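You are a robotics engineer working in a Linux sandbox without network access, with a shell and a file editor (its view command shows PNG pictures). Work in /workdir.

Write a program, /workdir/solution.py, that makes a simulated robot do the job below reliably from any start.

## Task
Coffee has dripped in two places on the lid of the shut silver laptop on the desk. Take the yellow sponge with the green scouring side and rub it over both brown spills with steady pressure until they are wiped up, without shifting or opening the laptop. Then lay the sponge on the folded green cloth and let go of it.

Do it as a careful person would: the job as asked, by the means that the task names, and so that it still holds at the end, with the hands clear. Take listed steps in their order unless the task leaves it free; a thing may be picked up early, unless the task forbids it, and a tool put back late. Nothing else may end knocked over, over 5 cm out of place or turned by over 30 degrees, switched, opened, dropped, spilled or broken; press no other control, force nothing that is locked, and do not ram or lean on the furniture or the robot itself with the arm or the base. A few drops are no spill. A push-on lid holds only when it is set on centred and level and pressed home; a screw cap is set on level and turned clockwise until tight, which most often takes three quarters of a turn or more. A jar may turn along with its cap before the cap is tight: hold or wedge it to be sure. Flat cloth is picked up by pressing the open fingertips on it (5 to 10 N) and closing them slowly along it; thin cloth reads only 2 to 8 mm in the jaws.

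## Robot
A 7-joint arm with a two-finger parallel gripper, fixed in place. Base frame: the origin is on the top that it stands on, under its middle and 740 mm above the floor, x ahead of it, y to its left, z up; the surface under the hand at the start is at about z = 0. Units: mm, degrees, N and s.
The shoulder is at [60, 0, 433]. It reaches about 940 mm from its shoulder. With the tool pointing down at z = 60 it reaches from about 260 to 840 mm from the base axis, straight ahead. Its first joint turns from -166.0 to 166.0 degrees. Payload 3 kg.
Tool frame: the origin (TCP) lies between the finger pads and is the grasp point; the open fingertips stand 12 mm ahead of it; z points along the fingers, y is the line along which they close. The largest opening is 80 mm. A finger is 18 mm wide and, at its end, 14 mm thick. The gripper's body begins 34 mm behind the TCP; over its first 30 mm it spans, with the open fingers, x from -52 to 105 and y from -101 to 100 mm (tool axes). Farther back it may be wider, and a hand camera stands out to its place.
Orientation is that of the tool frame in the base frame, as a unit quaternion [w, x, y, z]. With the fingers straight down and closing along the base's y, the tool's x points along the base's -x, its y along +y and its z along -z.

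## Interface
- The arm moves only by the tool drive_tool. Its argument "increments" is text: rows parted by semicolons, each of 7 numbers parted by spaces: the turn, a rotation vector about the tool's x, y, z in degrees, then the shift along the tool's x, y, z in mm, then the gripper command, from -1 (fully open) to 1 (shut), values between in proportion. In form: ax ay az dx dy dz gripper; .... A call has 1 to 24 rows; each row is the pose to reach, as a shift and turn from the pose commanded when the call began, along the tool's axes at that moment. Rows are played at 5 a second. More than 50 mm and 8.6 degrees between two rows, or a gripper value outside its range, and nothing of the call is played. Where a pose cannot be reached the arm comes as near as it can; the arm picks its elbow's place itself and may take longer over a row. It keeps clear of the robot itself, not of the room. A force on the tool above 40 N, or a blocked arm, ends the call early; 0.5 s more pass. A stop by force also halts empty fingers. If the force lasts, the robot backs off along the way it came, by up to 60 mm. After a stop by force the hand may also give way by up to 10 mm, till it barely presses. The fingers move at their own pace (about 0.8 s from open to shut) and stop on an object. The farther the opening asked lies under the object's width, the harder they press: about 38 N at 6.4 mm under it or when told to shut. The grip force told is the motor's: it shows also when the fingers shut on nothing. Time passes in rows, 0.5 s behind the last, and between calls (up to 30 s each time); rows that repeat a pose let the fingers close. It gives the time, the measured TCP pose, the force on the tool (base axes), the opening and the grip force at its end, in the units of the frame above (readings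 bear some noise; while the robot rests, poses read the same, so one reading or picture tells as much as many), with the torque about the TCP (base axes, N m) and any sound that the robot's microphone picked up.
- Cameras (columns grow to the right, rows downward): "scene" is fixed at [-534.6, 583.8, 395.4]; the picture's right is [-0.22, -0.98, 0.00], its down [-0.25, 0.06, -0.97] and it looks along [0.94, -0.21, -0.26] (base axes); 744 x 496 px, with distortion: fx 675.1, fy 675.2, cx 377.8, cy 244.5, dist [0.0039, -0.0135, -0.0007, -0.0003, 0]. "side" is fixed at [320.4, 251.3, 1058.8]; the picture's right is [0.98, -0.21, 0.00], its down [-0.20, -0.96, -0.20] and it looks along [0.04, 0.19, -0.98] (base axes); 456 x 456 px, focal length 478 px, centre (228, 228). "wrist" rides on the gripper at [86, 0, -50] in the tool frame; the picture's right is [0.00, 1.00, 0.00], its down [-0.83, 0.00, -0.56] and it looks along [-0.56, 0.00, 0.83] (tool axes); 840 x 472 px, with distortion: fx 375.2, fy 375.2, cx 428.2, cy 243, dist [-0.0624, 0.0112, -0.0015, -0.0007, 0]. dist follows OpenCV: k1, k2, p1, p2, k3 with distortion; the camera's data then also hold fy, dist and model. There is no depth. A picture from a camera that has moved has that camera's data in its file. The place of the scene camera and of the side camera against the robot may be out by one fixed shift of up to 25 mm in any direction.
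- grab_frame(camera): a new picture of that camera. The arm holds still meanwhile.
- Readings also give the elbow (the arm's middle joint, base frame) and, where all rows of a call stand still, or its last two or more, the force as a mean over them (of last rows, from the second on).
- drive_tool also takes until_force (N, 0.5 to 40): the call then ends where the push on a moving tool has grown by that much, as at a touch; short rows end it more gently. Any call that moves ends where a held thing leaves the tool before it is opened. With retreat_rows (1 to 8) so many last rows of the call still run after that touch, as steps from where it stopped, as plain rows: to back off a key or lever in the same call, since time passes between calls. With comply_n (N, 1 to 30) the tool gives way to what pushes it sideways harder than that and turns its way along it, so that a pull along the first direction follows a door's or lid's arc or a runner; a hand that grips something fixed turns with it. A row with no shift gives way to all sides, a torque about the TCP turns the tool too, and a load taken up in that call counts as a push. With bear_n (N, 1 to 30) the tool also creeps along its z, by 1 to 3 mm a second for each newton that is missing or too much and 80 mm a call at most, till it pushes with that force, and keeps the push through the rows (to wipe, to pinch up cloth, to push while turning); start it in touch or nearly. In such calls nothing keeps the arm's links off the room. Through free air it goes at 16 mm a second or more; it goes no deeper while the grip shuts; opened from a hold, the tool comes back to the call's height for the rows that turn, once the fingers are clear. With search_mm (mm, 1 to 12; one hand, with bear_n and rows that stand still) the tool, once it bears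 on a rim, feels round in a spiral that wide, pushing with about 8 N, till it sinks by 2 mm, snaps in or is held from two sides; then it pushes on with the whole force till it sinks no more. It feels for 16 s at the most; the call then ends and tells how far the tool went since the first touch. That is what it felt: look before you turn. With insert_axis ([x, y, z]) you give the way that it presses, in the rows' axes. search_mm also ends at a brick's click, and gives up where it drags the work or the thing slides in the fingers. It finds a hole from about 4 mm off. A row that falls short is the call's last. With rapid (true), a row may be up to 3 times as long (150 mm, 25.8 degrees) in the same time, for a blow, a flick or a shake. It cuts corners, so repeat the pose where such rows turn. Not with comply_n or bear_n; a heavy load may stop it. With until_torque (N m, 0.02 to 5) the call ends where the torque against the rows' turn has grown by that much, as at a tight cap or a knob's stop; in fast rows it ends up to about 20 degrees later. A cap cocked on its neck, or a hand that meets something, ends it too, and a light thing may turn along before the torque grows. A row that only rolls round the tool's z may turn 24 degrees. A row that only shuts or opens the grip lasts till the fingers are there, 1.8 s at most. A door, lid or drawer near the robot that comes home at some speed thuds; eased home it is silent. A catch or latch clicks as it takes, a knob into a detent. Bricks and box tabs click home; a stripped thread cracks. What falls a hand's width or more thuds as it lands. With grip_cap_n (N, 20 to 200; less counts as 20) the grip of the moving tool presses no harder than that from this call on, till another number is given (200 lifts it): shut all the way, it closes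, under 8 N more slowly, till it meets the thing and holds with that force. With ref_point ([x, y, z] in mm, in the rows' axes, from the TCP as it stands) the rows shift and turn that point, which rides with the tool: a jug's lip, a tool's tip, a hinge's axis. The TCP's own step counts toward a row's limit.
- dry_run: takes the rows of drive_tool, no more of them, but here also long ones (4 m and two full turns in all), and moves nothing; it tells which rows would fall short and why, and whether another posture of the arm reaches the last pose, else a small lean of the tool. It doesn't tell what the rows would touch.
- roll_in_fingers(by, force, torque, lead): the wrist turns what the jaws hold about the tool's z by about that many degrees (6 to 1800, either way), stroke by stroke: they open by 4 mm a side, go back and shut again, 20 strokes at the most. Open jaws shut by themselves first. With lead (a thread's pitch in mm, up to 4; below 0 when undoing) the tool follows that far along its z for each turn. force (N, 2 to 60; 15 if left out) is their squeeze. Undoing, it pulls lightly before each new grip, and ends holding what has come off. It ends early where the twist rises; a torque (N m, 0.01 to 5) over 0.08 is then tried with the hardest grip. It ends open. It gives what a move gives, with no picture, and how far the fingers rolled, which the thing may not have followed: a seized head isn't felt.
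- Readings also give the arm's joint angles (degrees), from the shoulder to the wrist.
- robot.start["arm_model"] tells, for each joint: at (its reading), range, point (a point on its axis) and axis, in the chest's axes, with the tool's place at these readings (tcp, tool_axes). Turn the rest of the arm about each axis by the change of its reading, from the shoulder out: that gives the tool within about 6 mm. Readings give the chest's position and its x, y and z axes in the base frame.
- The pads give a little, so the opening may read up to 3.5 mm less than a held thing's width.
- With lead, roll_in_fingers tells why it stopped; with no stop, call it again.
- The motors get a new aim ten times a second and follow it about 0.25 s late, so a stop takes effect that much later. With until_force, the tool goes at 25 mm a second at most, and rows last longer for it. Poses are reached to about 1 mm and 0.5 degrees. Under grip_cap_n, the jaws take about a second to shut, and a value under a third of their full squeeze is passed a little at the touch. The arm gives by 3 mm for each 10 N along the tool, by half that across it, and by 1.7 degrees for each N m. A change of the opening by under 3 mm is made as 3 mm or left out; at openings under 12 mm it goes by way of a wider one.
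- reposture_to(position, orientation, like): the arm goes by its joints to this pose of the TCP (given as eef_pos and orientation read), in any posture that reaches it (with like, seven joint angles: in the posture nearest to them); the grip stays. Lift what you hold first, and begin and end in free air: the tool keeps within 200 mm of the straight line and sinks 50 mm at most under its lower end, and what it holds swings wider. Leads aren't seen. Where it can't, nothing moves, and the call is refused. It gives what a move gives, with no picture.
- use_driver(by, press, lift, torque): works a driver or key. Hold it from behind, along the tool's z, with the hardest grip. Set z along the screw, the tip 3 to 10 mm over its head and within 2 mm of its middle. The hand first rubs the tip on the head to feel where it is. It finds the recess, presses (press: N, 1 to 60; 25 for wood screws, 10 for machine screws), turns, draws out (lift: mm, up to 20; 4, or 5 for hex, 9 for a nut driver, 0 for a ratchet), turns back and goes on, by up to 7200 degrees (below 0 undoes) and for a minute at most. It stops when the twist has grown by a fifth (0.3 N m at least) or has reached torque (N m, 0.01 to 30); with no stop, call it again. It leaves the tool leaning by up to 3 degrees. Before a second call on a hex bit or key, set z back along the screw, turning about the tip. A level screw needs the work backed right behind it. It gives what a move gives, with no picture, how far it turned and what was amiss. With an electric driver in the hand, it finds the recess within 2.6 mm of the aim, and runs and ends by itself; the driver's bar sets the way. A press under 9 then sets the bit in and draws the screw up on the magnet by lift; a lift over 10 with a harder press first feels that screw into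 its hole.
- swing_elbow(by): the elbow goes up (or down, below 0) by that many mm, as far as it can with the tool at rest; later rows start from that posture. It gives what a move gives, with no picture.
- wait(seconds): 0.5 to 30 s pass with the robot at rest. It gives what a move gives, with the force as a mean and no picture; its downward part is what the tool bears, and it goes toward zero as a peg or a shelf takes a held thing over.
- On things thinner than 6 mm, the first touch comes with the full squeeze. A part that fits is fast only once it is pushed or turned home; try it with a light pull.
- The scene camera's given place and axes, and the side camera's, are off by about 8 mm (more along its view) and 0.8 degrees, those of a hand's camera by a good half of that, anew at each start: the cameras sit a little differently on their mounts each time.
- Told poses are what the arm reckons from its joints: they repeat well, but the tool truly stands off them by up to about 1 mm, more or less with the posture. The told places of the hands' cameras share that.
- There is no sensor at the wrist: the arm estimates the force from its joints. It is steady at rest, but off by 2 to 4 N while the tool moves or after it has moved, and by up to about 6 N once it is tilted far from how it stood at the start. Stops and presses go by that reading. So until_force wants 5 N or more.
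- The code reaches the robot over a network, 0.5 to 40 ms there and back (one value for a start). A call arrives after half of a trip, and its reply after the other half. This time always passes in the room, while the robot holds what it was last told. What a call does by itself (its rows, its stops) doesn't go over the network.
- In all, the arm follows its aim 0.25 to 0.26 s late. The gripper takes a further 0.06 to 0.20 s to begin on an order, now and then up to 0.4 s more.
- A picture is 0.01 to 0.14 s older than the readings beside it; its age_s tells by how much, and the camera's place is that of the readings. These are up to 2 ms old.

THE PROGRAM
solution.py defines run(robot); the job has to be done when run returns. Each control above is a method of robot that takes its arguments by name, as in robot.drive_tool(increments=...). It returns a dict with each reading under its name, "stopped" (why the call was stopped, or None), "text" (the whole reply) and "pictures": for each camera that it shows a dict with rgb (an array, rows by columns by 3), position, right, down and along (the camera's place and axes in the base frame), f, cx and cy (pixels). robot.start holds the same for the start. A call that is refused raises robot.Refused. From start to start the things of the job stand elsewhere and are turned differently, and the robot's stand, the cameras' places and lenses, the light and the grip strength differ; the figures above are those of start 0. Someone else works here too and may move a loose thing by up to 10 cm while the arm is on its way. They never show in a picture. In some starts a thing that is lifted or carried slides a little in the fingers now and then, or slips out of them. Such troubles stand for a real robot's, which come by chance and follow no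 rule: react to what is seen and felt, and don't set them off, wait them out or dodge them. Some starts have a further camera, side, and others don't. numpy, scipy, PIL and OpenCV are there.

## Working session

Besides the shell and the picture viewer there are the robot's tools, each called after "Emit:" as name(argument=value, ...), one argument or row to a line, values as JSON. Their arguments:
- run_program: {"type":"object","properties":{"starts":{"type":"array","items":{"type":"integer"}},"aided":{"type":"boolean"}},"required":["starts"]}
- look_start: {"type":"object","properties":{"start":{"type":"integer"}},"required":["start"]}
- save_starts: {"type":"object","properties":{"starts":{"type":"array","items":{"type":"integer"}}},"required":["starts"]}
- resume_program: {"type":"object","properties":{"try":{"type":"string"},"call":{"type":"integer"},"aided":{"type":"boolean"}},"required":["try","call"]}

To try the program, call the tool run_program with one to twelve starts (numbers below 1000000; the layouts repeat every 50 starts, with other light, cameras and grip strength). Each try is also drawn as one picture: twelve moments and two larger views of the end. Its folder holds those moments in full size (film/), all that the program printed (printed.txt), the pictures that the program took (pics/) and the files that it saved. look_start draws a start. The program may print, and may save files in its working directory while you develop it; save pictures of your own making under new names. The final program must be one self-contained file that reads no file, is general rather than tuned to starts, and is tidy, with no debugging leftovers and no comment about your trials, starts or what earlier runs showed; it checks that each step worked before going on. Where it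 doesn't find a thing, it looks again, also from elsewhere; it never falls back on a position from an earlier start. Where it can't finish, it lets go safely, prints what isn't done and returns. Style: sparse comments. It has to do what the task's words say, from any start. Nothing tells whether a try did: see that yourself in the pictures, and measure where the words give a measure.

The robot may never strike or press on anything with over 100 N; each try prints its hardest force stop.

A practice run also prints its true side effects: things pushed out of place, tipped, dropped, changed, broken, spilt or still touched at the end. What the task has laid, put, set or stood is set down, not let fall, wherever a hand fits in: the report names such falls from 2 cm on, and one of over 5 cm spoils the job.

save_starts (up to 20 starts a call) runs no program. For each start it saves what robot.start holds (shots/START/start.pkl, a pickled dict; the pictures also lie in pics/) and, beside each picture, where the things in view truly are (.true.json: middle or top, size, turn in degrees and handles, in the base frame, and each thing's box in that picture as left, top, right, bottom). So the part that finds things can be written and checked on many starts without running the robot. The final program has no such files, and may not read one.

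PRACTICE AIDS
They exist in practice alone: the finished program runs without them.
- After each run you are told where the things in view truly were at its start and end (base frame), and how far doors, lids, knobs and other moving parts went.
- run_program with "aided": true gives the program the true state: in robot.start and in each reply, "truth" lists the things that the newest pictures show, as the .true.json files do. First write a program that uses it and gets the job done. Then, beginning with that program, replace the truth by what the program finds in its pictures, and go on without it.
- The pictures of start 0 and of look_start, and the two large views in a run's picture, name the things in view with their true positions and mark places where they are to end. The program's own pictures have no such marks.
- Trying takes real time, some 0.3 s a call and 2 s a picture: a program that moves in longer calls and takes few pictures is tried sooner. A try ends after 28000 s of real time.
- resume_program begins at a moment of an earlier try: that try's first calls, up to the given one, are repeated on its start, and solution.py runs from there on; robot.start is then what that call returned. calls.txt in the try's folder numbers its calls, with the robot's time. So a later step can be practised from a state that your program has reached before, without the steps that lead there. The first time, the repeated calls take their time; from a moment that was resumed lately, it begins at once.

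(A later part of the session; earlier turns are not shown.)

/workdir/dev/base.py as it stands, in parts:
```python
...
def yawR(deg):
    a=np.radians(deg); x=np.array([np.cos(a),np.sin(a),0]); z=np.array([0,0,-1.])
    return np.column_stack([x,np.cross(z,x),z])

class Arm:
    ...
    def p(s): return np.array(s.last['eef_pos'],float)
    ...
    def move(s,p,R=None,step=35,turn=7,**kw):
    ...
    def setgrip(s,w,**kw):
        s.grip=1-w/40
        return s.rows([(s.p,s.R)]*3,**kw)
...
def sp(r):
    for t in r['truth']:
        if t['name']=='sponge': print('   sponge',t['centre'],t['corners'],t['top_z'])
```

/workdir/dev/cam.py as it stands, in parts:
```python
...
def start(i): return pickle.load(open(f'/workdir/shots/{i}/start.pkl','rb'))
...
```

View /workdir/dev/m.png

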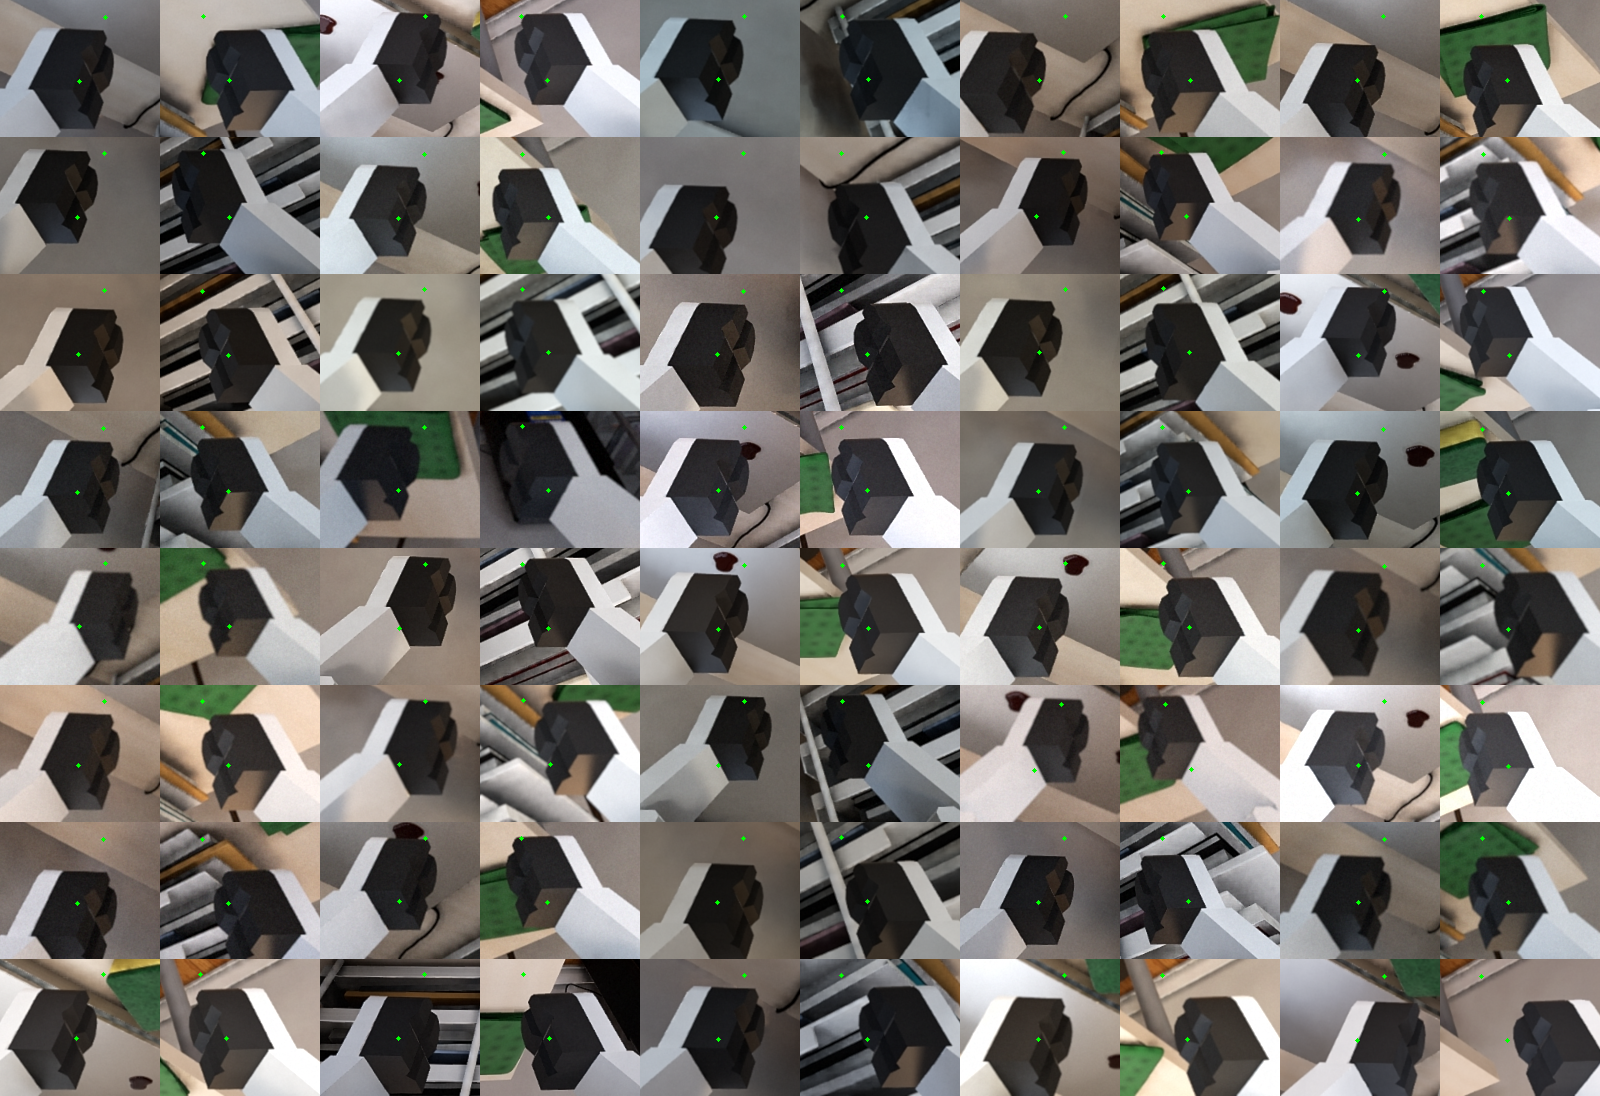

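```bash
cd /workdir; cat dev/base.py > solution.py; cat >> solution.py <<'E'
def run(robot):
    A=Arm(robot); B=np.array([60,0,0.])
    T={t['name']:t for t in robot.start['truth']}
    def azim(p): return np.degrees(np.arctan2(p[1],p[0]-60))
    def er(a): return np.array([np.cos(np.radians(a)),np.sin(np.radians(a)),0])
    def look():
        r=A.r.grab_frame(camera='wrist'); T.update({t['name']:t for t in r['truth']}); sp(r); return r
    az=azim(T['folded cleaning cloth']['centre'])-5
    A.move(B+er(az)*330+[0,0,320],yawR(az+180)); look()
    L=T['laptop']; u=er(L['yaw']+180); v=np.array([-u[1],u[0],0]); m=np.array([*L['centre'][:2],0])+30*v
    for phi,z in ((-25,170),(40,240),(95,170)):
        R=yawR(azim(m)+180+phi)
        A.move(m+R[:,0]*(20 if z<200 else 50)+[0,0,z],R); look()
    for z in (160,75):
        s=T['sponge']; c=np.array(s['centre']); K=np.array(s['corners'])[:,:2]
        e=max([K[1]-K[0],K[2]-K[1]],key=np.linalg.norm); yaw=np.degrees(np.arctan2(e[1],e[0]))
        a=azim(c)+225; R=yawR(a+(yaw-a+90)%180-90)
        A.move([c[0],c[1],z],R); look()
    if (c-m)@v+30<182 and abs(R[:,0]@u)>0.8:
        A.setgrip(16)
        for z in (46,42,39,37):
            A.move([c[0],c[1],z],R)
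        look()
        A.move(np.array([c[0],c[1],37])+25*v,R,step=8); look()
        A.move(A.p+[0,0,60],R); A.setgrip(80); look()
E
```

```text
(no output)
```

Emit:
run_program(
  starts=[1,2,5,6,9,11,12,14,16,18,22,36],
  aided=true,
)

```text
start 1: the program ran to its end; ended at 15 s after 12 calls; force stops 0; side effects: sponge was laid on the spill, not wiped over it; picture: runs/007_start1/film.png
truly, at the start (base frame, mm): sponge middle [365.0, 437.0, 16.0]; folded cleaning cloth middle [610.0, 648.0, 10.0], turned -43.0 degrees
truly, at the end (base frame, mm): sponge middle [365.0, 437.0, 16.0]; folded cleaning cloth middle [610.0, 648.0, 10.0], turned -43.0 degrees; laptop lid middle [418.0, 233.0, 24.0], turned to -0.0 degrees (shut 0.0, open 125.0); laptop middle [419.0, 232.0, 8.0], turned -135.0 degrees; computer mouse middle [233.0, 67.0, 17.0], turned -53.0 degrees; document envelope middle [788.0, 442.0, 35.0], turned -135.0 degrees; magazine middle [791.0, 433.0, 97.0], turned -133.0 degrees; diary middle [792.0, 445.0, 88.0], turned -135.0 degrees; report middle [791.0, 442.0, 16.0], turned -133.0 degrees; document envelope middle [788.0, 448.0, 155.0], turned -136.0 degrees; stuffed envelope middle [795.0, 447.0, 103.0], turned -136.0 degrees; report middle [797.0, 442.0, 41.0], turned -133.0 degrees; cash book middle [797.0, 444.0, 26.0], turned -135.0 degrees; time book middle [796.0, 439.0, 135.0], turned -133.0 degrees; report middle [803.0, 440.0, 77.0], turned -136.0 degrees; stuffed envelope middle [798.0, 453.0, 161.0], turned -132.0 degrees
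truly, parts that move: laptop lid turns from 0 (shut) to 125 (open) degrees: -0 at the start, -0 to -0 on the way, -0 at the end; desk window left crank turns from 0 (shut) to 1440 (open) degrees: 0 at the start, 0 to 0 on the way, 0 at the end
  t=3.1 [294.6, 231.7, 319.8] F [0.1, -0.1, 0.6] M [-0.09, -0.08, -0.02] w 80.1 0.1 q [77.3, -34.9, -37.0, 164.7, -27.8, 47.7, 20.3] None
   sponge [365.0, 437.0, 16.0] [[384.0, 487.0, 3.0], [311.0, 435.0, 3.0], [346.0, 387.0, 17.0], [419.0, 439.0, 29.0]] 32.0
  t=4.9 [378.3, 248.5, 170.0] F [-0.6, 0.8, 0.5] M [-0.12, -0.13, 0.1] w 80.1 0.0 q [81.6, 14.5, -37.2, 153.2, 30.0, 17.6, 4.6] None
   sponge [365.0, 437.0, 16.0] [[384.0, 487.0, 3.0], [311.0, 435.0, 3.0], [346.0, 387.0, 17.0], [419.0, 439.0, 29.0]] 32.0
  t=7.7 [385.6, 204.6, 239.8] F [1.0, -1.2, -0.6] M [0.09, 0.1, -0.05] w 80.1 0.0 q [75.2, -7.2, -45.4, 158.9, -11.8, 26.6, -36.3] None
   sponge [365.0, 437.0, 16.0] [[384.0, 487.0, 3.0], [311.0, 435.0, 3.0], [346.0, 387.0, 17.0], [419.0, 439.0, 29.0]] 32.0
  t=10.1 [411.2, 239.0, 169.5] F [1.4, 0.1, 0.4] M [-0.1, -0.09, 0.12] w 80.1 0.0 q [68.9, 15.5, -29.7, 150.0, 26.0, 17.9, -116.6] None
   sponge [365.0, 437.0, 16.0] [[384.0, 487.0, 3.0], [311.0, 435.0, 3.0], [346.0, 387.0, 17.0], [419.0, 439.0, 29.0]] 32.0
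  t=13.8 [365.5, 437.0, 160.0] F [0.3, -2.1, 0.4] M [0.23, -0.35, 0.0] w 80.1 0.0 q [99.4, 35.0, -41.2, 126.9, 43.4, 33.4, -9.9] None
   sponge [365.0, 437.0, 16.0] [[384.0, 487.0, 3.0], [311.0, 435.0, 3.0], [346.0, 387.0, 17.0], [419.0, 439.0, 29.0]] 32.0
  t=15.2 [365.7, 437.0, 74.8] F [0.2, -0.7, -0.8] M [0.11, -0.2, 0.15] w 80.1 0.1 q [91.1, 45.9, -30.6, 121.6, 53.8, 27.0, -17.1] None
   sponge [365.0, 437.0, 16.0] [[384.0, 487.0, 3.0], [311.0, 435.0, 3.0], [346.0, 387.0, 17.0], [419.0, 439.0, 29.0]] 32.0

start 2: the program ran to its end; ended at 13 s after 12 calls; force stops 0; side effects: sponge was laid on the spill, not wiped over it; picture: runs/007_start2/film.png
truly, at the start (base frame, mm): sponge middle [249.0, 368.0, 16.0]; folded cleaning cloth middle [504.0, 541.0, 10.0], turned 42.0 degrees; desk window left crank middle [635.0, -47.0, 365.0], turned to 0.0 degrees (shut 0.0, open 1440.0); pencil middle [398.0, -120.0, 82.0], turned -90.0 degrees; ballpoint pen middle [416.0, -127.0, 78.0], turned -150.0 degrees; ballpoint pen middle [418.0, -147.0, 78.0], turned 150.0 degrees; ballpoint pen middle [381.0, -129.0, 78.0], turned -30.0 degrees; pencil middle [401.0, -156.0, 82.0], turned 90.0 degrees; ballpoint pen middle [383.0, -149.0, 78.0], turned 30.0 degrees; pen mug middle [388.0, -150.0, 52.0], turned -45.0 degrees; laptop lid middle [382.0, 197.0, 24.0], turned to -0.0 degrees (shut 0.0, open 125.0); laptop middle [383.0, 197.0, 8.0], turned -135.0 degrees; computer mouse middle [197.0, 32.0, 17.0], turned -53.0 degrees; phone stand middle [265.0, -229.0, 43.0], turned -135.0 degrees
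truly, at the end (base frame, mm): sponge middle [249.0, 368.0, 16.0]; folded cleaning cloth middle [504.0, 541.0, 10.0], turned 42.0 degrees; laptop lid middle [382.0, 197.0, 24.0], turned to -0.0 degrees (shut 0.0, open 125.0); laptop middle [383.0, 197.0, 8.0], turned -135.0 degrees; computer mouse middle [197.0, 32.0, 17.0], turned -53.0 degrees
truly, parts that move: desk window left crank turns from 0 (shut) to 1440 (open) degrees: 0 at the start, 0 to 0 on the way, 0 at the end; laptop lid turns from 0 (shut) to 125 (open) degrees: -0 at the start, -0 to -0 on the way, -0 at the end
  t=2.6 [290.9, 235.5, 320.5] F [0.7, -1.6, -2.0] M [0.26, -0.01, -0.25] w 80.1 0.1 q [35.7, -29.7, 11.3, 165.7, 8.1, 43.8, -5.9] None
   sponge [249.0, 368.0, 16.0] [[302.0, 381.0, 3.0], [218.0, 412.0, 17.0], [197.0, 356.0, 3.0], [281.0, 325.0, 3.0]] 32.0
  t=4.3 [341.8, 214.6, 169.3] F [0.4, -0.6, -0.4] M [-0.03, 0.09, 0.06] w 80.1 0.0 q [22.1, 6.2, 13.3, 163.4, -6.8, 10.8, 31.2] None
   sponge [249.0, 368.0, 16.0] [[302.0, 381.0, 3.0], [218.0, 412.0, 17.0], [197.0, 356.0, 3.0], [281.0, 325.0, 3.0]] 32.0
  t=7.0 [349.9, 169.6, 240.7] F [-0.3, 0.3, -1.3] M [-0.15, -0.01, -0.2] w 80.1 0.0 q [22.4, -13.2, 9.3, 167.8, 4.7, 25.1, -48.8] None
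   sponge [249.0, 368.0, 16.0] [[302.0, 381.0, 3.0], [218.0, 412.0, 17.0], [197.0, 356.0, 3.0], [281.0, 325.0, 3.0]] 32.0
  t=9.4 [374.8, 203.5, 169.8] F [-0.7, 0.7, 0.9] M [-0.14, -0.17, 0.0] w 80.1 0.0 q [23.8, 8.0, 7.7, 159.9, -5.8, 12.2, -93.8] None
   sponge [249.0, 368.0, 16.0] [[302.0, 381.0, 3.0], [218.0, 412.0, 17.0], [197.0, 356.0, 3.0], [281.0, 325.0, 3.0]] 32.0
  t=11.3 [248.3, 368.0, 160.4] F [0.2, -0.4, -0.6] M [0.2, -0.11, -0.14] w 80.1 0.0 q [44.1, 14.3, 15.6, 152.4, -14.4, 14.1, -86.6] None
   sponge [249.0, 368.0, 16.0] [[302.0, 381.0, 3.0], [218.0, 412.0, 17.0], [197.0, 356.0, 3.0], [281.0, 325.0, 3.0]] 32.0
  t=12.7 [249.7, 367.7, 75.1] F [-0.8, -0.2, -0.5] M [0.05, -0.04, -0.14] w 80.1 0.0 q [55.9, 30.8, 1.8, 146.6, -24.6, 3.0, -77.6] None
   sponge [249.0, 368.0, 16.0] [[302.0, 381.0, 3.0], [218.0, 412.0, 17.0], [197.0, 356.0, 3.0], [281.0, 325.0, 3.0]] 32.0

start 5: the program ran to its end; ended at 15 s after 12 calls; force stops 0; side effects: sponge was laid on the spill, not wiped over it; picture: runs/007_start5/film.png
truly, at the start (base frame, mm): sponge middle [351.0, 480.0, 16.0]; folded cleaning cloth middle [577.0, 643.0, 10.0], turned 162.0 degrees; laptop lid middle [418.0, 233.0, 24.0], turned to -0.0 degrees (shut 0.0, open 125.0); laptop middle [419.0, 232.0, 8.0], turned -135.0 degrees; desk window left crank middle [670.0, -12.0, 365.0], turned to 0.0 degrees (shut 0.0, open 1440.0); pencil middle [434.0, -84.0, 82.0], turned -90.0 degrees; ballpoint pen middle [452.0, -91.0, 78.0], turned -150.0 degrees; ballpoint pen middle [417.0, -93.0, 78.0], turned -30.0 degrees; ballpoint pen middle [453.0, -111.0, 78.0], turned 150.0 degrees; ballpoint pen middle [418.0, -114.0, 78.0], turned 30.0 degrees; pencil middle [436.0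, -121.0, 82.0], turned 90.0 degrees; computer mouse middle [233.0, 67.0, 17.0], turned -53.0 degrees; pen mug middle [423.0, -114.0, 52.0], turned -45.0 degrees
truly, at the end (base frame, mm): sponge middle [351.0, 480.0, 16.0]; folded cleaning cloth middle [577.0, 643.0, 10.0], turned 162.0 degrees; laptop lid middle [418.0, 233.0, 24.0], turned to -0.0 degrees (shut 0.0, open 125.0); laptop middle [419.0, 232.0, 8.0], turned -135.0 degrees; computer mouse middle [233.0, 67.0, 17.0], turned -53.0 degrees; document envelope middle [787.0, 443.0, 35.0], turned -135.0 degrees; diary middle [792.0, 445.0, 88.0], turned -135.0 degrees; magazine middle [791.0, 433.0, 97.0], turned -133.0 degrees; document envelope middle [788.0, 448.0, 155.0], turned -136.0 degrees; report middle [791.0, 443.0, 16.0], turned -133.0 degrees; stuffed envelope middle [795.0, 447.0, 103.0], turned -136.0 degrees; report middle [797.0, 443.0, 41.0], turned -133.0 degrees
truly, parts that move: laptop lid turns from 0 (shut) to 125 (open) degrees: -0 at the start, -0 to -0 on the way, -0 at the end; desk window left crank turns from 0 (shut) to 1440 (open) degrees: 0 at the start, 0 to 0 on the way, 0 at the end
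  t=2.2 [288.4, 237.6, 319.7] F [0.9, -0.2, -0.2] M [-0.04, -0.03, -0.1] w 80.1 0.1 q [40.1, -29.4, 6.9, 165.8, 5.1, 43.5, -3.9] None
   sponge [351.0, 480.0, 16.0] [[382.0, 523.0, 3.0], [298.0, 492.0, 3.0], [319.0, 436.0, 3.0], [403.0, 467.0, 29.0]] 32.0
  t=4.0 [378.3, 249.1, 170.4] F [1.4, -0.9, 1.0] M [-0.02, 0.01, -0.07] w 80.1 0.1 q [30.1, 10.8, 6.8, 154.6, -5.9, 14.9, 30.7] None
   sponge [351.0, 480.0, 16.0] [[382.0, 523.0, 3.0], [298.0, 492.0, 3.0], [319.0, 436.0, 3.0], [403.0, 467.0, 29.0]] 32.0
  t=6.8 [386.3, 203.9, 239.8] F [-0.5, -1.4, 0.1] M [-0.1, -0.06, -0.12] w 80.1 0.0 q [21.8, -5.3, 10.6, 159.2, 3.1, 25.9, -46.9] None
   sponge [351.0, 480.0, 16.0] [[382.0, 523.0, 3.0], [298.0, 492.0, 3.0], [319.0, 436.0, 3.0], [403.0, 467.0, 29.0]] 32.0
  t=9.2 [411.4, 238.7, 169.2] F [0.3, -0.8, 1.8] M [-0.06, 0.14, 0.01] w 80.1 0.0 q [20.4, 13.4, 11.8, 150.6, -10.5, 16.9, -90.2] None
   sponge [351.0, 480.0, 16.0] [[382.0, 523.0, 3.0], [298.0, 492.0, 3.0], [319.0, 436.0, 3.0], [403.0, 467.0, 29.0]] 32.0
  t=13.2 [351.1, 479.6, 160.8] F [0.8, -1.3, 0.8] M [0.11, 0.05, 0.1] w 80.1 0.3 q [65.3, 28.7, -6.1, 124.1, 6.5, 27.3, 34.1] None
   sponge [351.0, 480.0, 16.0] [[382.0, 523.0, 3.0], [298.0, 492.0, 3.0], [319.0, 436.0, 3.0], [403.0, 467.0, 29.0]] 32.0
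  t=14.6 [351.0, 480.1, 75.2] F [1.1, 0.2, 0.4] M [-0.07, 0.22, 0.21] w 80.1 0.0 q [63.4, 41.1, -3.8, 119.9, 7.8, 19.2, 33.0] None
   sponge [351.0, 480.0, 16.0] [[382.0, 523.0, 3.0], [298.0, 492.0, 3.0], [319.0, 436.0, 3.0], [403.0, 467.0, 29.0]] 32.0

start 6: the program ran to its end; ended at 25 s after 23 calls; force stops 0; side effects: sponge was laid on the spill, not wiped over it; picture: runs/007_start6/film.png
truly, at the start (base frame, mm): sponge middle [310.0, 436.0, 16.0]; folded cleaning cloth middle [563.0, 693.0, 10.0], turned 28.0 degrees; laptop lid middle [347.0, 233.0, 24.0], turned to -0.0 degrees (shut 0.0, open 125.0); laptop middle [348.0, 232.0, 8.0], turned -135.0 degrees; computer mouse middle [162.0, 67.0, 17.0], turned -53.0 degrees
truly, at the end (base frame, mm): sponge middle [298.0, 446.0, 16.0]; folded cleaning cloth middle [563.0, 693.0, 10.0], turned 28.0 degrees; laptop lid middle [347.0, 233.0, 24.0], turned to -0.0 degrees (shut 0.0, open 125.0); laptop middle [348.0, 232.0, 8.0], turned -135.0 degrees; computer mouse middle [162.0, 67.0, 17.0], turned -53.0 degrees; magazine middle [720.0, 433.0, 97.0], turned -133.0 degrees; document envelope middle [717.0, 442.0, 35.0], turned -135.0 degrees; diary middle [721.0, 445.0, 88.0], turned -135.0 degrees; document envelope middle [718.0, 448.0, 155.0], turned -136.0 degrees; stuffed envelope middle [724.0, 447.0, 103.0], turned -136.0 degrees; time book middle [725.0, 439.0, 135.0], turned -133.0 degrees; report middle [721.0, 443.0, 16.0], turned -133.0 degrees; report middle [726.0, 443.0, 41.0], turned -133.0 degrees; cash book middle [726.0, 444.0, 26.0], turned -135.0 degrees; stuffed envelope middle [727.0, 454.0, 161.0], turned -132.0 degrees; report middle [732.0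, 441.0, 77.0], turned -136.0 degrees
truly, parts that move: laptop lid turns from 0 (shut) to 125 (open) degrees: -0 at the start, -0 to -0 on the way, -0 at the end; desk window left crank turns from 0 (shut) to 1440 (open) degrees: 0 at the start, 0 to 0 on the way, 0 at the end
 383.0, 3.0]] 32.0
  t=7.0 [320.5, 202.7, 239.7] F [-0.1, 1.2, 0.3] M [-0.3, 0.04, 0.0] w 80.0 0.0 q [58.4, -14.9, -24.4, 168.5, -14.2, 25.6, -35.7] None
   sponge [310.0, 436.0, 16.0] [[361.0, 453.0, 3.0], [314.0, 490.0, 3.0], [259.0, 420.0, 17.0], [306.0, 383.0, 3.0]] 32.0
  t=9.4 [342.0, 240.7, 169.9] F [1.0, -1.3, -1.5] M [0.12, 0.12, 0.06] w 80.0 0.2 q [65.1, 8.2, -21.1, 160.3, 15.1, 12.4, -109.1] None
   sponge [310.0, 436.0, 16.0] [[361.0, 453.0, 3.0], [314.0, 490.0, 3.0], [259.0, 420.0, 17.0], [306.0, 383.0, 3.0]] 32.0
  t=12.8 [309.8, 435.8, 159.5] F [1.1, -2.4, 0.6] M [0.26, 0.09, -0.09] w 80.0 0.0 q [94.5, 26.8, -30.4, 134.5, 31.6, 25.4, -13.8] None
   sponge [310.0, 436.0, 16.0] [[361.0, 453.0, 3.0], [314.0, 490.0, 3.0], [259.0, 420.0, 17.0], [306.0, 383.0, 3.0]] 32.0
  t=14.3 [309.5, 435.6, 74.8] F [0.6, -1.0, -0.2] M [0.26, 0.2, -0.06] w 80.0 0.1 q [85.9, 39.3, -19.5, 128.9, 42.6, 18.0, -22.3] None
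   sponge [310.0, 436.0, 16.0] [[361.0, 453.0, 3.0], [314.0, 490.0, 3.0], [259.0, 420.0, 17.0], [306.0, 383.0, 3.0]] 32.0
  t=16.1 [309.8, 435.5, 74.6] F [1.5, -0.2, -0.7] M [0.18, 0.21, -0.13] w 16.6 0.1 q [85.4, 39.3, -19.2, 128.8, 42.7, 18.3, -22.7] None
  t=17.1 [310.1, 436.5, 46.2] F [0.0, -1.4, -1.9] M [0.06, 0.0, -0.15] w 16.6 0.1 q [83.0, 43.6, -16.1, 126.3, 44.4, 15.5, -23.9] None
  t=18.0 [310.3, 436.2, 43.4] F [-0.1, -0.1, 1.4] M [0.2, 0.0, 0.12] w 16.6 0.0 q [82.0, 43.9, -15.3, 126.0, 44.8, 15.4, -24.6] None
  t=18.9 [310.4, 435.9, 40.7] F [-0.6, 1.0, 6.0] M [0.03, -0.09, -0.05] w 16.6 0.4 q [82.1, 44.4, -15.1, 125.9, 44.7, 14.7, -24.8] None
  t=19.9 [309.5, 436.6, 37.6] F [0.7, 0.1, 9.2] M [0.12, -0.15, 0.07] w 16.6 0.4 q [81.9, 44.8, -14.9, 125.4, 44.7, 15.2, -24.4] None
   sponge [310.0, 436.0, 15.0] [[362.0, 454.0, 3.0], [315.0, 490.0, 3.0], [259.0, 420.0, 17.0], [306.0, 382.0, 3.0]] 32.0
  t=22.0 [294.1, 452.4, 36.8] F [2.2, -2.9, 5.7] M [0.0, -0.23, -0.05] w 16.0 0.0 q [84.8, 45.5, -15.6, 124.3, 43.9, 15.6, -20.6] None
   sponge [301.0, 446.0, 16.0] [[354.0, 461.0, 9.0], [304.0, 500.0, 25.0], [248.0, 431.0, 27.0], [297.0, 390.0, 11.0]] 37.0
  t=23.2 [292.5, 452.1, 93.1] F [1.4, -1.8, -0.8] M [0.28, -0.02, -0.16] w 16.2 0.0 q [90.3, 37.2, -21.9, 129.1, 41.2, 20.5, -18.9] None
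  t=24.9 [292.5, 452.2, 93.0] F [1.3, -1.8, -0.8] M [0.27, -0.03, -0.17] w 80.0 0.0 q [90.3, 37.2, -21.9, 129.1, 41.2, 20.5, -18.8] None
   sponge [298.0, 446.0, 16.0] [[349.0, 463.0, 3.0], [302.0, 500.0, 29.0], [247.0, 429.0, 17.0], [294.0, 392.0, 3.0]] 32.0

start 9: the program ran to its end; ended at 13 s after 12 calls; force stops 0; side effects: sponge was laid on the spill, not wiped over it; picture: runs/007_start9/film.png
truly, at the start (base frame, mm): sponge middle [208.0, 337.0, 16.0]; folded cleaning cloth middle [590.0, 653.0, 10.0], turned 32.0 degrees; laptop lid middle [418.0, 233.0, 24.0], turned to -0.0 degrees (shut 0.0, open 125.0); laptop middle [419.0, 232.0, 8.0], turned -135.0 degrees; computer mouse middle [233.0, 67.0, 17.0], turned -53.0 degrees; pencil middle [434.0, -84.0, 82.0], turned -90.0 degrees; ballpoint pen middle [417.0, -93.0, 78.0], turned -30.0 degrees; ballpoint pen middle [452.0, -91.0, 78.0], turned -150.0 degrees; ballpoint pen middle [418.0, -114.0, 78.0], turned 30.0 degrees; ballpoint pen middle [453.0, -111.0, 78.0], turned 150.0 degrees; pen mug middle [423.0, -114.0, 52.0], turned -45.0 degrees; document envelope middle [789.0, 444.0, 222.0], turned -134.0 degrees; agenda middle [791.0, 435.0, 207.0], turned -134.0 degrees
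truly, at the end (base frame, mm): sponge middle [208.0, 337.0, 16.0]; folded cleaning cloth middle [590.0, 653.0, 10.0], turned 32.0 degrees; laptop lid middle [418.0, 233.0, 24.0], turned to -0.0 degrees (shut 0.0, open 125.0); laptop middle [419.0, 232.0, 8.0], turned -135.0 degrees; computer mouse middle [233.0, 67.0, 17.0], turned -53.0 degrees
truly, parts that move: laptop lid turns from 0 (shut) to 125 (open) degrees: -0 at the start, -0 to -0 on the way, -0 at the end
  t=2.2 [289.9, 237.4, 319.6] F [0.8, -0.4, 0.1] M [0.28, 0.07, -0.08] w 79.9 0.0 q [46.6, -28.9, -0.8, 165.6, -0.7, 43.4, 0.5] None
   sponge [208.0, 337.0, 16.0] [[258.0, 356.0, 17.0], [209.0, 391.0, 3.0], [158.0, 317.0, 3.0], [206.0, 283.0, 3.0]] 32.0
  t=3.9 [377.8, 248.6, 170.4] F [-0.4, -0.6, 1.3] M [0.07, -0.07, -0.03] w 79.9 0.1 q [38.7, 10.6, -0.5, 155.0, 1.7, 14.2, 24.7] None
   sponge [208.0, 337.0, 16.0] [[258.0, 356.0, 17.0], [209.0, 391.0, 3.0], [158.0, 317.0, 3.0], [206.0, 283.0, 3.0]] 32.0
  t=6.7 [386.2, 205.3, 240.4] F [-0.4, -0.8, -0.5] M [0.13, -0.01, -0.3] w 79.9 0.0 q [31.0, -5.2, 1.2, 159.0, 0.5, 26.2, -44.8] None
   sponge [208.0, 337.0, 16.0] [[258.0, 356.0, 17.0], [209.0, 391.0, 3.0], [158.0, 317.0, 3.0], [206.0, 283.0, 3.0]] 32.0
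  t=9.0 [411.2, 238.1, 169.6] F [0.9, -0.3, 0.9] M [0.09, -0.03, -0.1] w 79.9 0.0 q [31.2, 12.9, 2.5, 150.9, -2.1, 16.5, -96.0] None
   sponge [208.0, 337.0, 16.0] [[258.0, 356.0, 17.0], [209.0, 391.0, 3.0], [158.0, 317.0, 3.0], [206.0, 283.0, 3.0]] 32.0
  t=12.0 [207.1, 335.8, 159.1] F [1.0, -1.7, 0.7] M [0.31, 0.11, -0.11] w 79.9 0.0 q [70.9, 9.5, -3.8, 161.0, 2.7, 9.5, 8.9] None
   sponge [208.0, 337.0, 16.0] [[258.0, 356.0, 17.0], [209.0, 391.0, 3.0], [158.0, 317.0, 3.0], [206.0, 283.0, 3.0]] 32.0
  t=13.3 [208.4, 337.0, 75.0] F [0.1, 0.1, 0.2] M [0.05, 0.05, -0.12] w 79.9 0.1 q [67.1, 28.6, 0.3, 155.1, 4.9, -3.5, 7.3] None
   sponge [208.0, 337.0, 16.0] [[258.0, 356.0, 17.0], [209.0, 391.0, 3.0], [158.0, 317.0, 3.0], [206.0, 283.0, 3.0]] 32.0

start 11: the program ran to its end; ended at 13 s after 12 calls; force stops 0; side effects: sponge was laid on the spill, not wiped over it; picture: runs/007_start11/film.png
truly, at the start (base frame, mm): sponge middle [444.0, 505.0, 16.0]; folded cleaning cloth middle [561.0, 707.0, 10.0], turned 156.0 degrees; desk window left crank middle [599.0, -12.0, 365.0], turned to 0.0 degrees (shut 0.0, open 1440.0); laptop lid middle [347.0, 233.0, 24.0], turned to -0.0 degrees (shut 0.0, open 125.0); laptop middle [348.0, 232.0, 8.0], turned -135.0 degrees; pencil middle [363.0, -84.0, 82.0], turned -90.0 degrees; ballpoint pen middle [381.0, -91.0, 78.0], turned -150.0 degrees; ballpoint pen middle [346.0, -93.0, 78.0], turned -30.0 degrees; ballpoint pen middle [382.0, -111.0, 78.0], turned 150.0 degrees; pencil middle [365.0, -121.0, 82.0], turned 90.0 degrees; ballpoint pen middle [347.0, -114.0, 78.0], turned 30.0 degrees; pen mug middle [352.0, -114.0, 52.0], turned -45.0 degrees; agenda middle [720.0, 435.0, 207.0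], turned -134.0 degrees; document envelope middle [718.0, 444.0, 222.0], turned -134.0 degrees; magazine middle [726.0, 438.0, 215.0], turned -134.0 degrees; stuffed envelope middle [729.0, 439.0, 227.0], turned -138.0 degrees
truly, at the end (base frame, mm): sponge middle [444.0, 505.0, 16.0]; folded cleaning cloth middle [561.0, 707.0, 10.0], turned 156.0 degrees; document envelope middle [717.0, 442.0, 35.0], turned -135.0 degrees; diary middle [721.0, 445.0, 88.0], turned -135.0 degrees; magazine middle [720.0, 433.0, 97.0], turned -133.0 degrees; report middle [721.0, 443.0, 16.0], turned -133.0 degrees; document envelope middle [718.0, 448.0, 155.0], turned -136.0 degrees; report middle [726.0, 443.0, 41.0], turned -133.0 degrees; cash book middle [726.0, 444.0, 26.0], turned -135.0 degrees; laptop lid middle [347.0, 233.0, 24.0], turned to -0.0 degrees (shut 0.0, open 125.0); time book middle [725.0, 439.0, 135.0], turned -133.0 degrees; report middle [732.0, 441.0, 77.0], turned -136.0 degrees; laptop middle [348.0, 232.0, 8.0], turned -135.0 degrees; stuffed envelope middle [727.0, 454.0, 161.0], turned -132.0 degrees; report middle [734.0, 446.0, 145.0], turned -133.0 degrees; report middle [725.0, 438.0, 197.0], turned -133.0 degrees
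truly, parts that move: desk window left crank turns from 0 (shut) to 1440 (open) degrees: 0 at the start, 0 to 0 on the way, 0 at the end; laptop lid turns from 0 (shut) to 125 (open) degrees: -0 at the start, -0 to -0 on the way, -0 at the end
  t=2.4 [273.5, 251.4, 319.9] F [-0.5, -1.3, -0.1] M [0.14, -0.05, 0.11] w 80.0 0.1 q [40.4, -29.5, 10.6, 165.6, 7.3, 43.8, -5.2] None
   sponge [444.0, 505.0, 16.0] [[497.0, 495.0, 3.0], [433.0, 558.0, 17.0], [391.0, 515.0, 3.0], [455.0, 452.0, 3.0]] 32.0
  t=4.1 [307.3, 247.7, 169.8] F [-1.5, 0.5, 1.9] M [-0.17, -0.16, 0.2] w 80.0 0.1 q [29.8, 5.6, 13.4, 164.3, -6.3, 10.2, 30.7] None
   sponge [444.0, 505.0, 16.0] [[497.0, 495.0, 3.0], [433.0, 558.0, 17.0], [391.0, 515.0, 3.0], [455.0, 452.0, 3.0]] 32.0
  t=6.9 [321.5, 203.6, 240.3] F [0.7, 1.1, 0.8] M [-0.29, 0.16, 0.06] w 80.0 0.1 q [30.5, -13.7, 8.7, 168.3, 4.8, 25.7, -48.9] None
   sponge [444.0, 505.0, 16.0] [[497.0, 495.0, 3.0], [433.0, 558.0, 17.0], [391.0, 515.0, 3.0], [455.0, 452.0, 3.0]] 32.0
  t=9.2 [342.1, 240.1, 170.2] F [-1.6, -0.7, 1.6] M [0.06, -0.11, 0.12] w 80.0 0.1 q [32.2, 7.4, 7.1, 160.7, -5.1, 12.1, -94.2] None
   sponge [444.0, 505.0, 16.0] [[497.0, 495.0, 3.0], [433.0, 558.0, 17.0], [391.0, 515.0, 3.0], [455.0, 452.0, 3.0]] 32.0
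  t=11.9 [443.9, 504.9, 161.1] F [0.2, -0.7, 0.8] M [0.09, 0.0, 0.07] w 80.0 0.1 q [45.8, 37.6, 7.1, 107.5, -7.2, 35.1, -78.0] None
   sponge [444.0, 505.0, 16.0] [[497.0, 495.0, 3.0], [433.0, 558.0, 17.0], [391.0, 515.0, 3.0], [455.0, 452.0, 3.0]] 32.0
  t=13.2 [443.9, 504.9, 75.2] F [-0.3, -2.0, 1.2] M [0.19, -0.04, 0.04] w 80.0 0.1 q [47.6, 48.6, 4.9, 103.2, -7.4, 28.2, -78.0] None
   sponge [444.0, 505.0, 16.0] [[497.0, 495.0, 3.0], [433.0, 558.0, 17.0], [391.0, 515.0, 3.0], [455.0, 452.0, 3.0]] 32.0

start 12: the program ran to its end; ended at 14 s after 12 calls; force stops 0; side effects: sponge was laid on the spill, not wiped over it; picture: runs/007_start12/film.png
truly, at the start (base frame, mm): sponge middle [135.0, 310.0, 16.0]; folded cleaning cloth middle [454.0, 574.0, 10.0], turned 19.0 degrees; document envelope middle [718.0, 444.0, 222.0], turned -134.0 degrees; agenda middle [720.0, 435.0, 207.0], turned -134.0 degrees; laptop lid middle [347.0, 233.0, 24.0], turned to -0.0 degrees (shut 0.0, open 125.0); magazine middle [726.0, 438.0, 215.0], turned -134.0 degrees; stuffed envelope middle [729.0, 439.0, 227.0], turned -138.0 degrees; report middle [725.0, 438.0, 197.0], turned -133.0 degrees; laptop middle [348.0, 232.0, 8.0], turned -135.0 degrees; document envelope middle [718.0, 448.0, 155.0], turned -136.0 degrees; stuffed envelope middle [727.0, 454.0, 161.0], turned -132.0 degrees; time book middle [725.0, 439.0, 135.0], turned -133.0 degrees; report middle [734.0, 446.0, 145.0], turned -133.0 degrees; magazine middle [720.0, 433.0, 97.0], turned -133.0 degrees; stuffed envelope middle [724.0, 447.0, 103.0], turned -136.0 degrees; desk window left crank middle [599.0, -12.0, 365.0], turned to 0.0 degrees (shut 0.0, open 1440.0)
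truly, at the end (base frame, mm): sponge middle [135.0, 310.0, 16.0]; folded cleaning cloth middle [454.0, 574.0, 10.0], turned 19.0 degrees; laptop lid middle [347.0, 233.0, 24.0], turned to -0.0 degrees (shut 0.0, open 125.0); laptop middle [348.0, 232.0, 8.0], turned -135.0 degrees; computer mouse middle [162.0, 67.0, 17.0], turned -53.0 degrees
truly, parts that move: laptop lid turns from 0 (shut) to 125 (open) degrees: -0 at the start, -0 to -0 on the way, -0 at the end; desk window left crank turns from 0 (shut) to 1440 (open) degrees: 0 at the start, 0 to 0 on the way, 0 at the end
  t=2.4 [270.1, 254.6, 319.7] F [0.6, 0.2, 0.8] M [0.05, -0.01, -0.08] w 79.9 0.0 q [46.1, -29.3, 5.1, 165.8, 3.6, 43.3, -2.7] None
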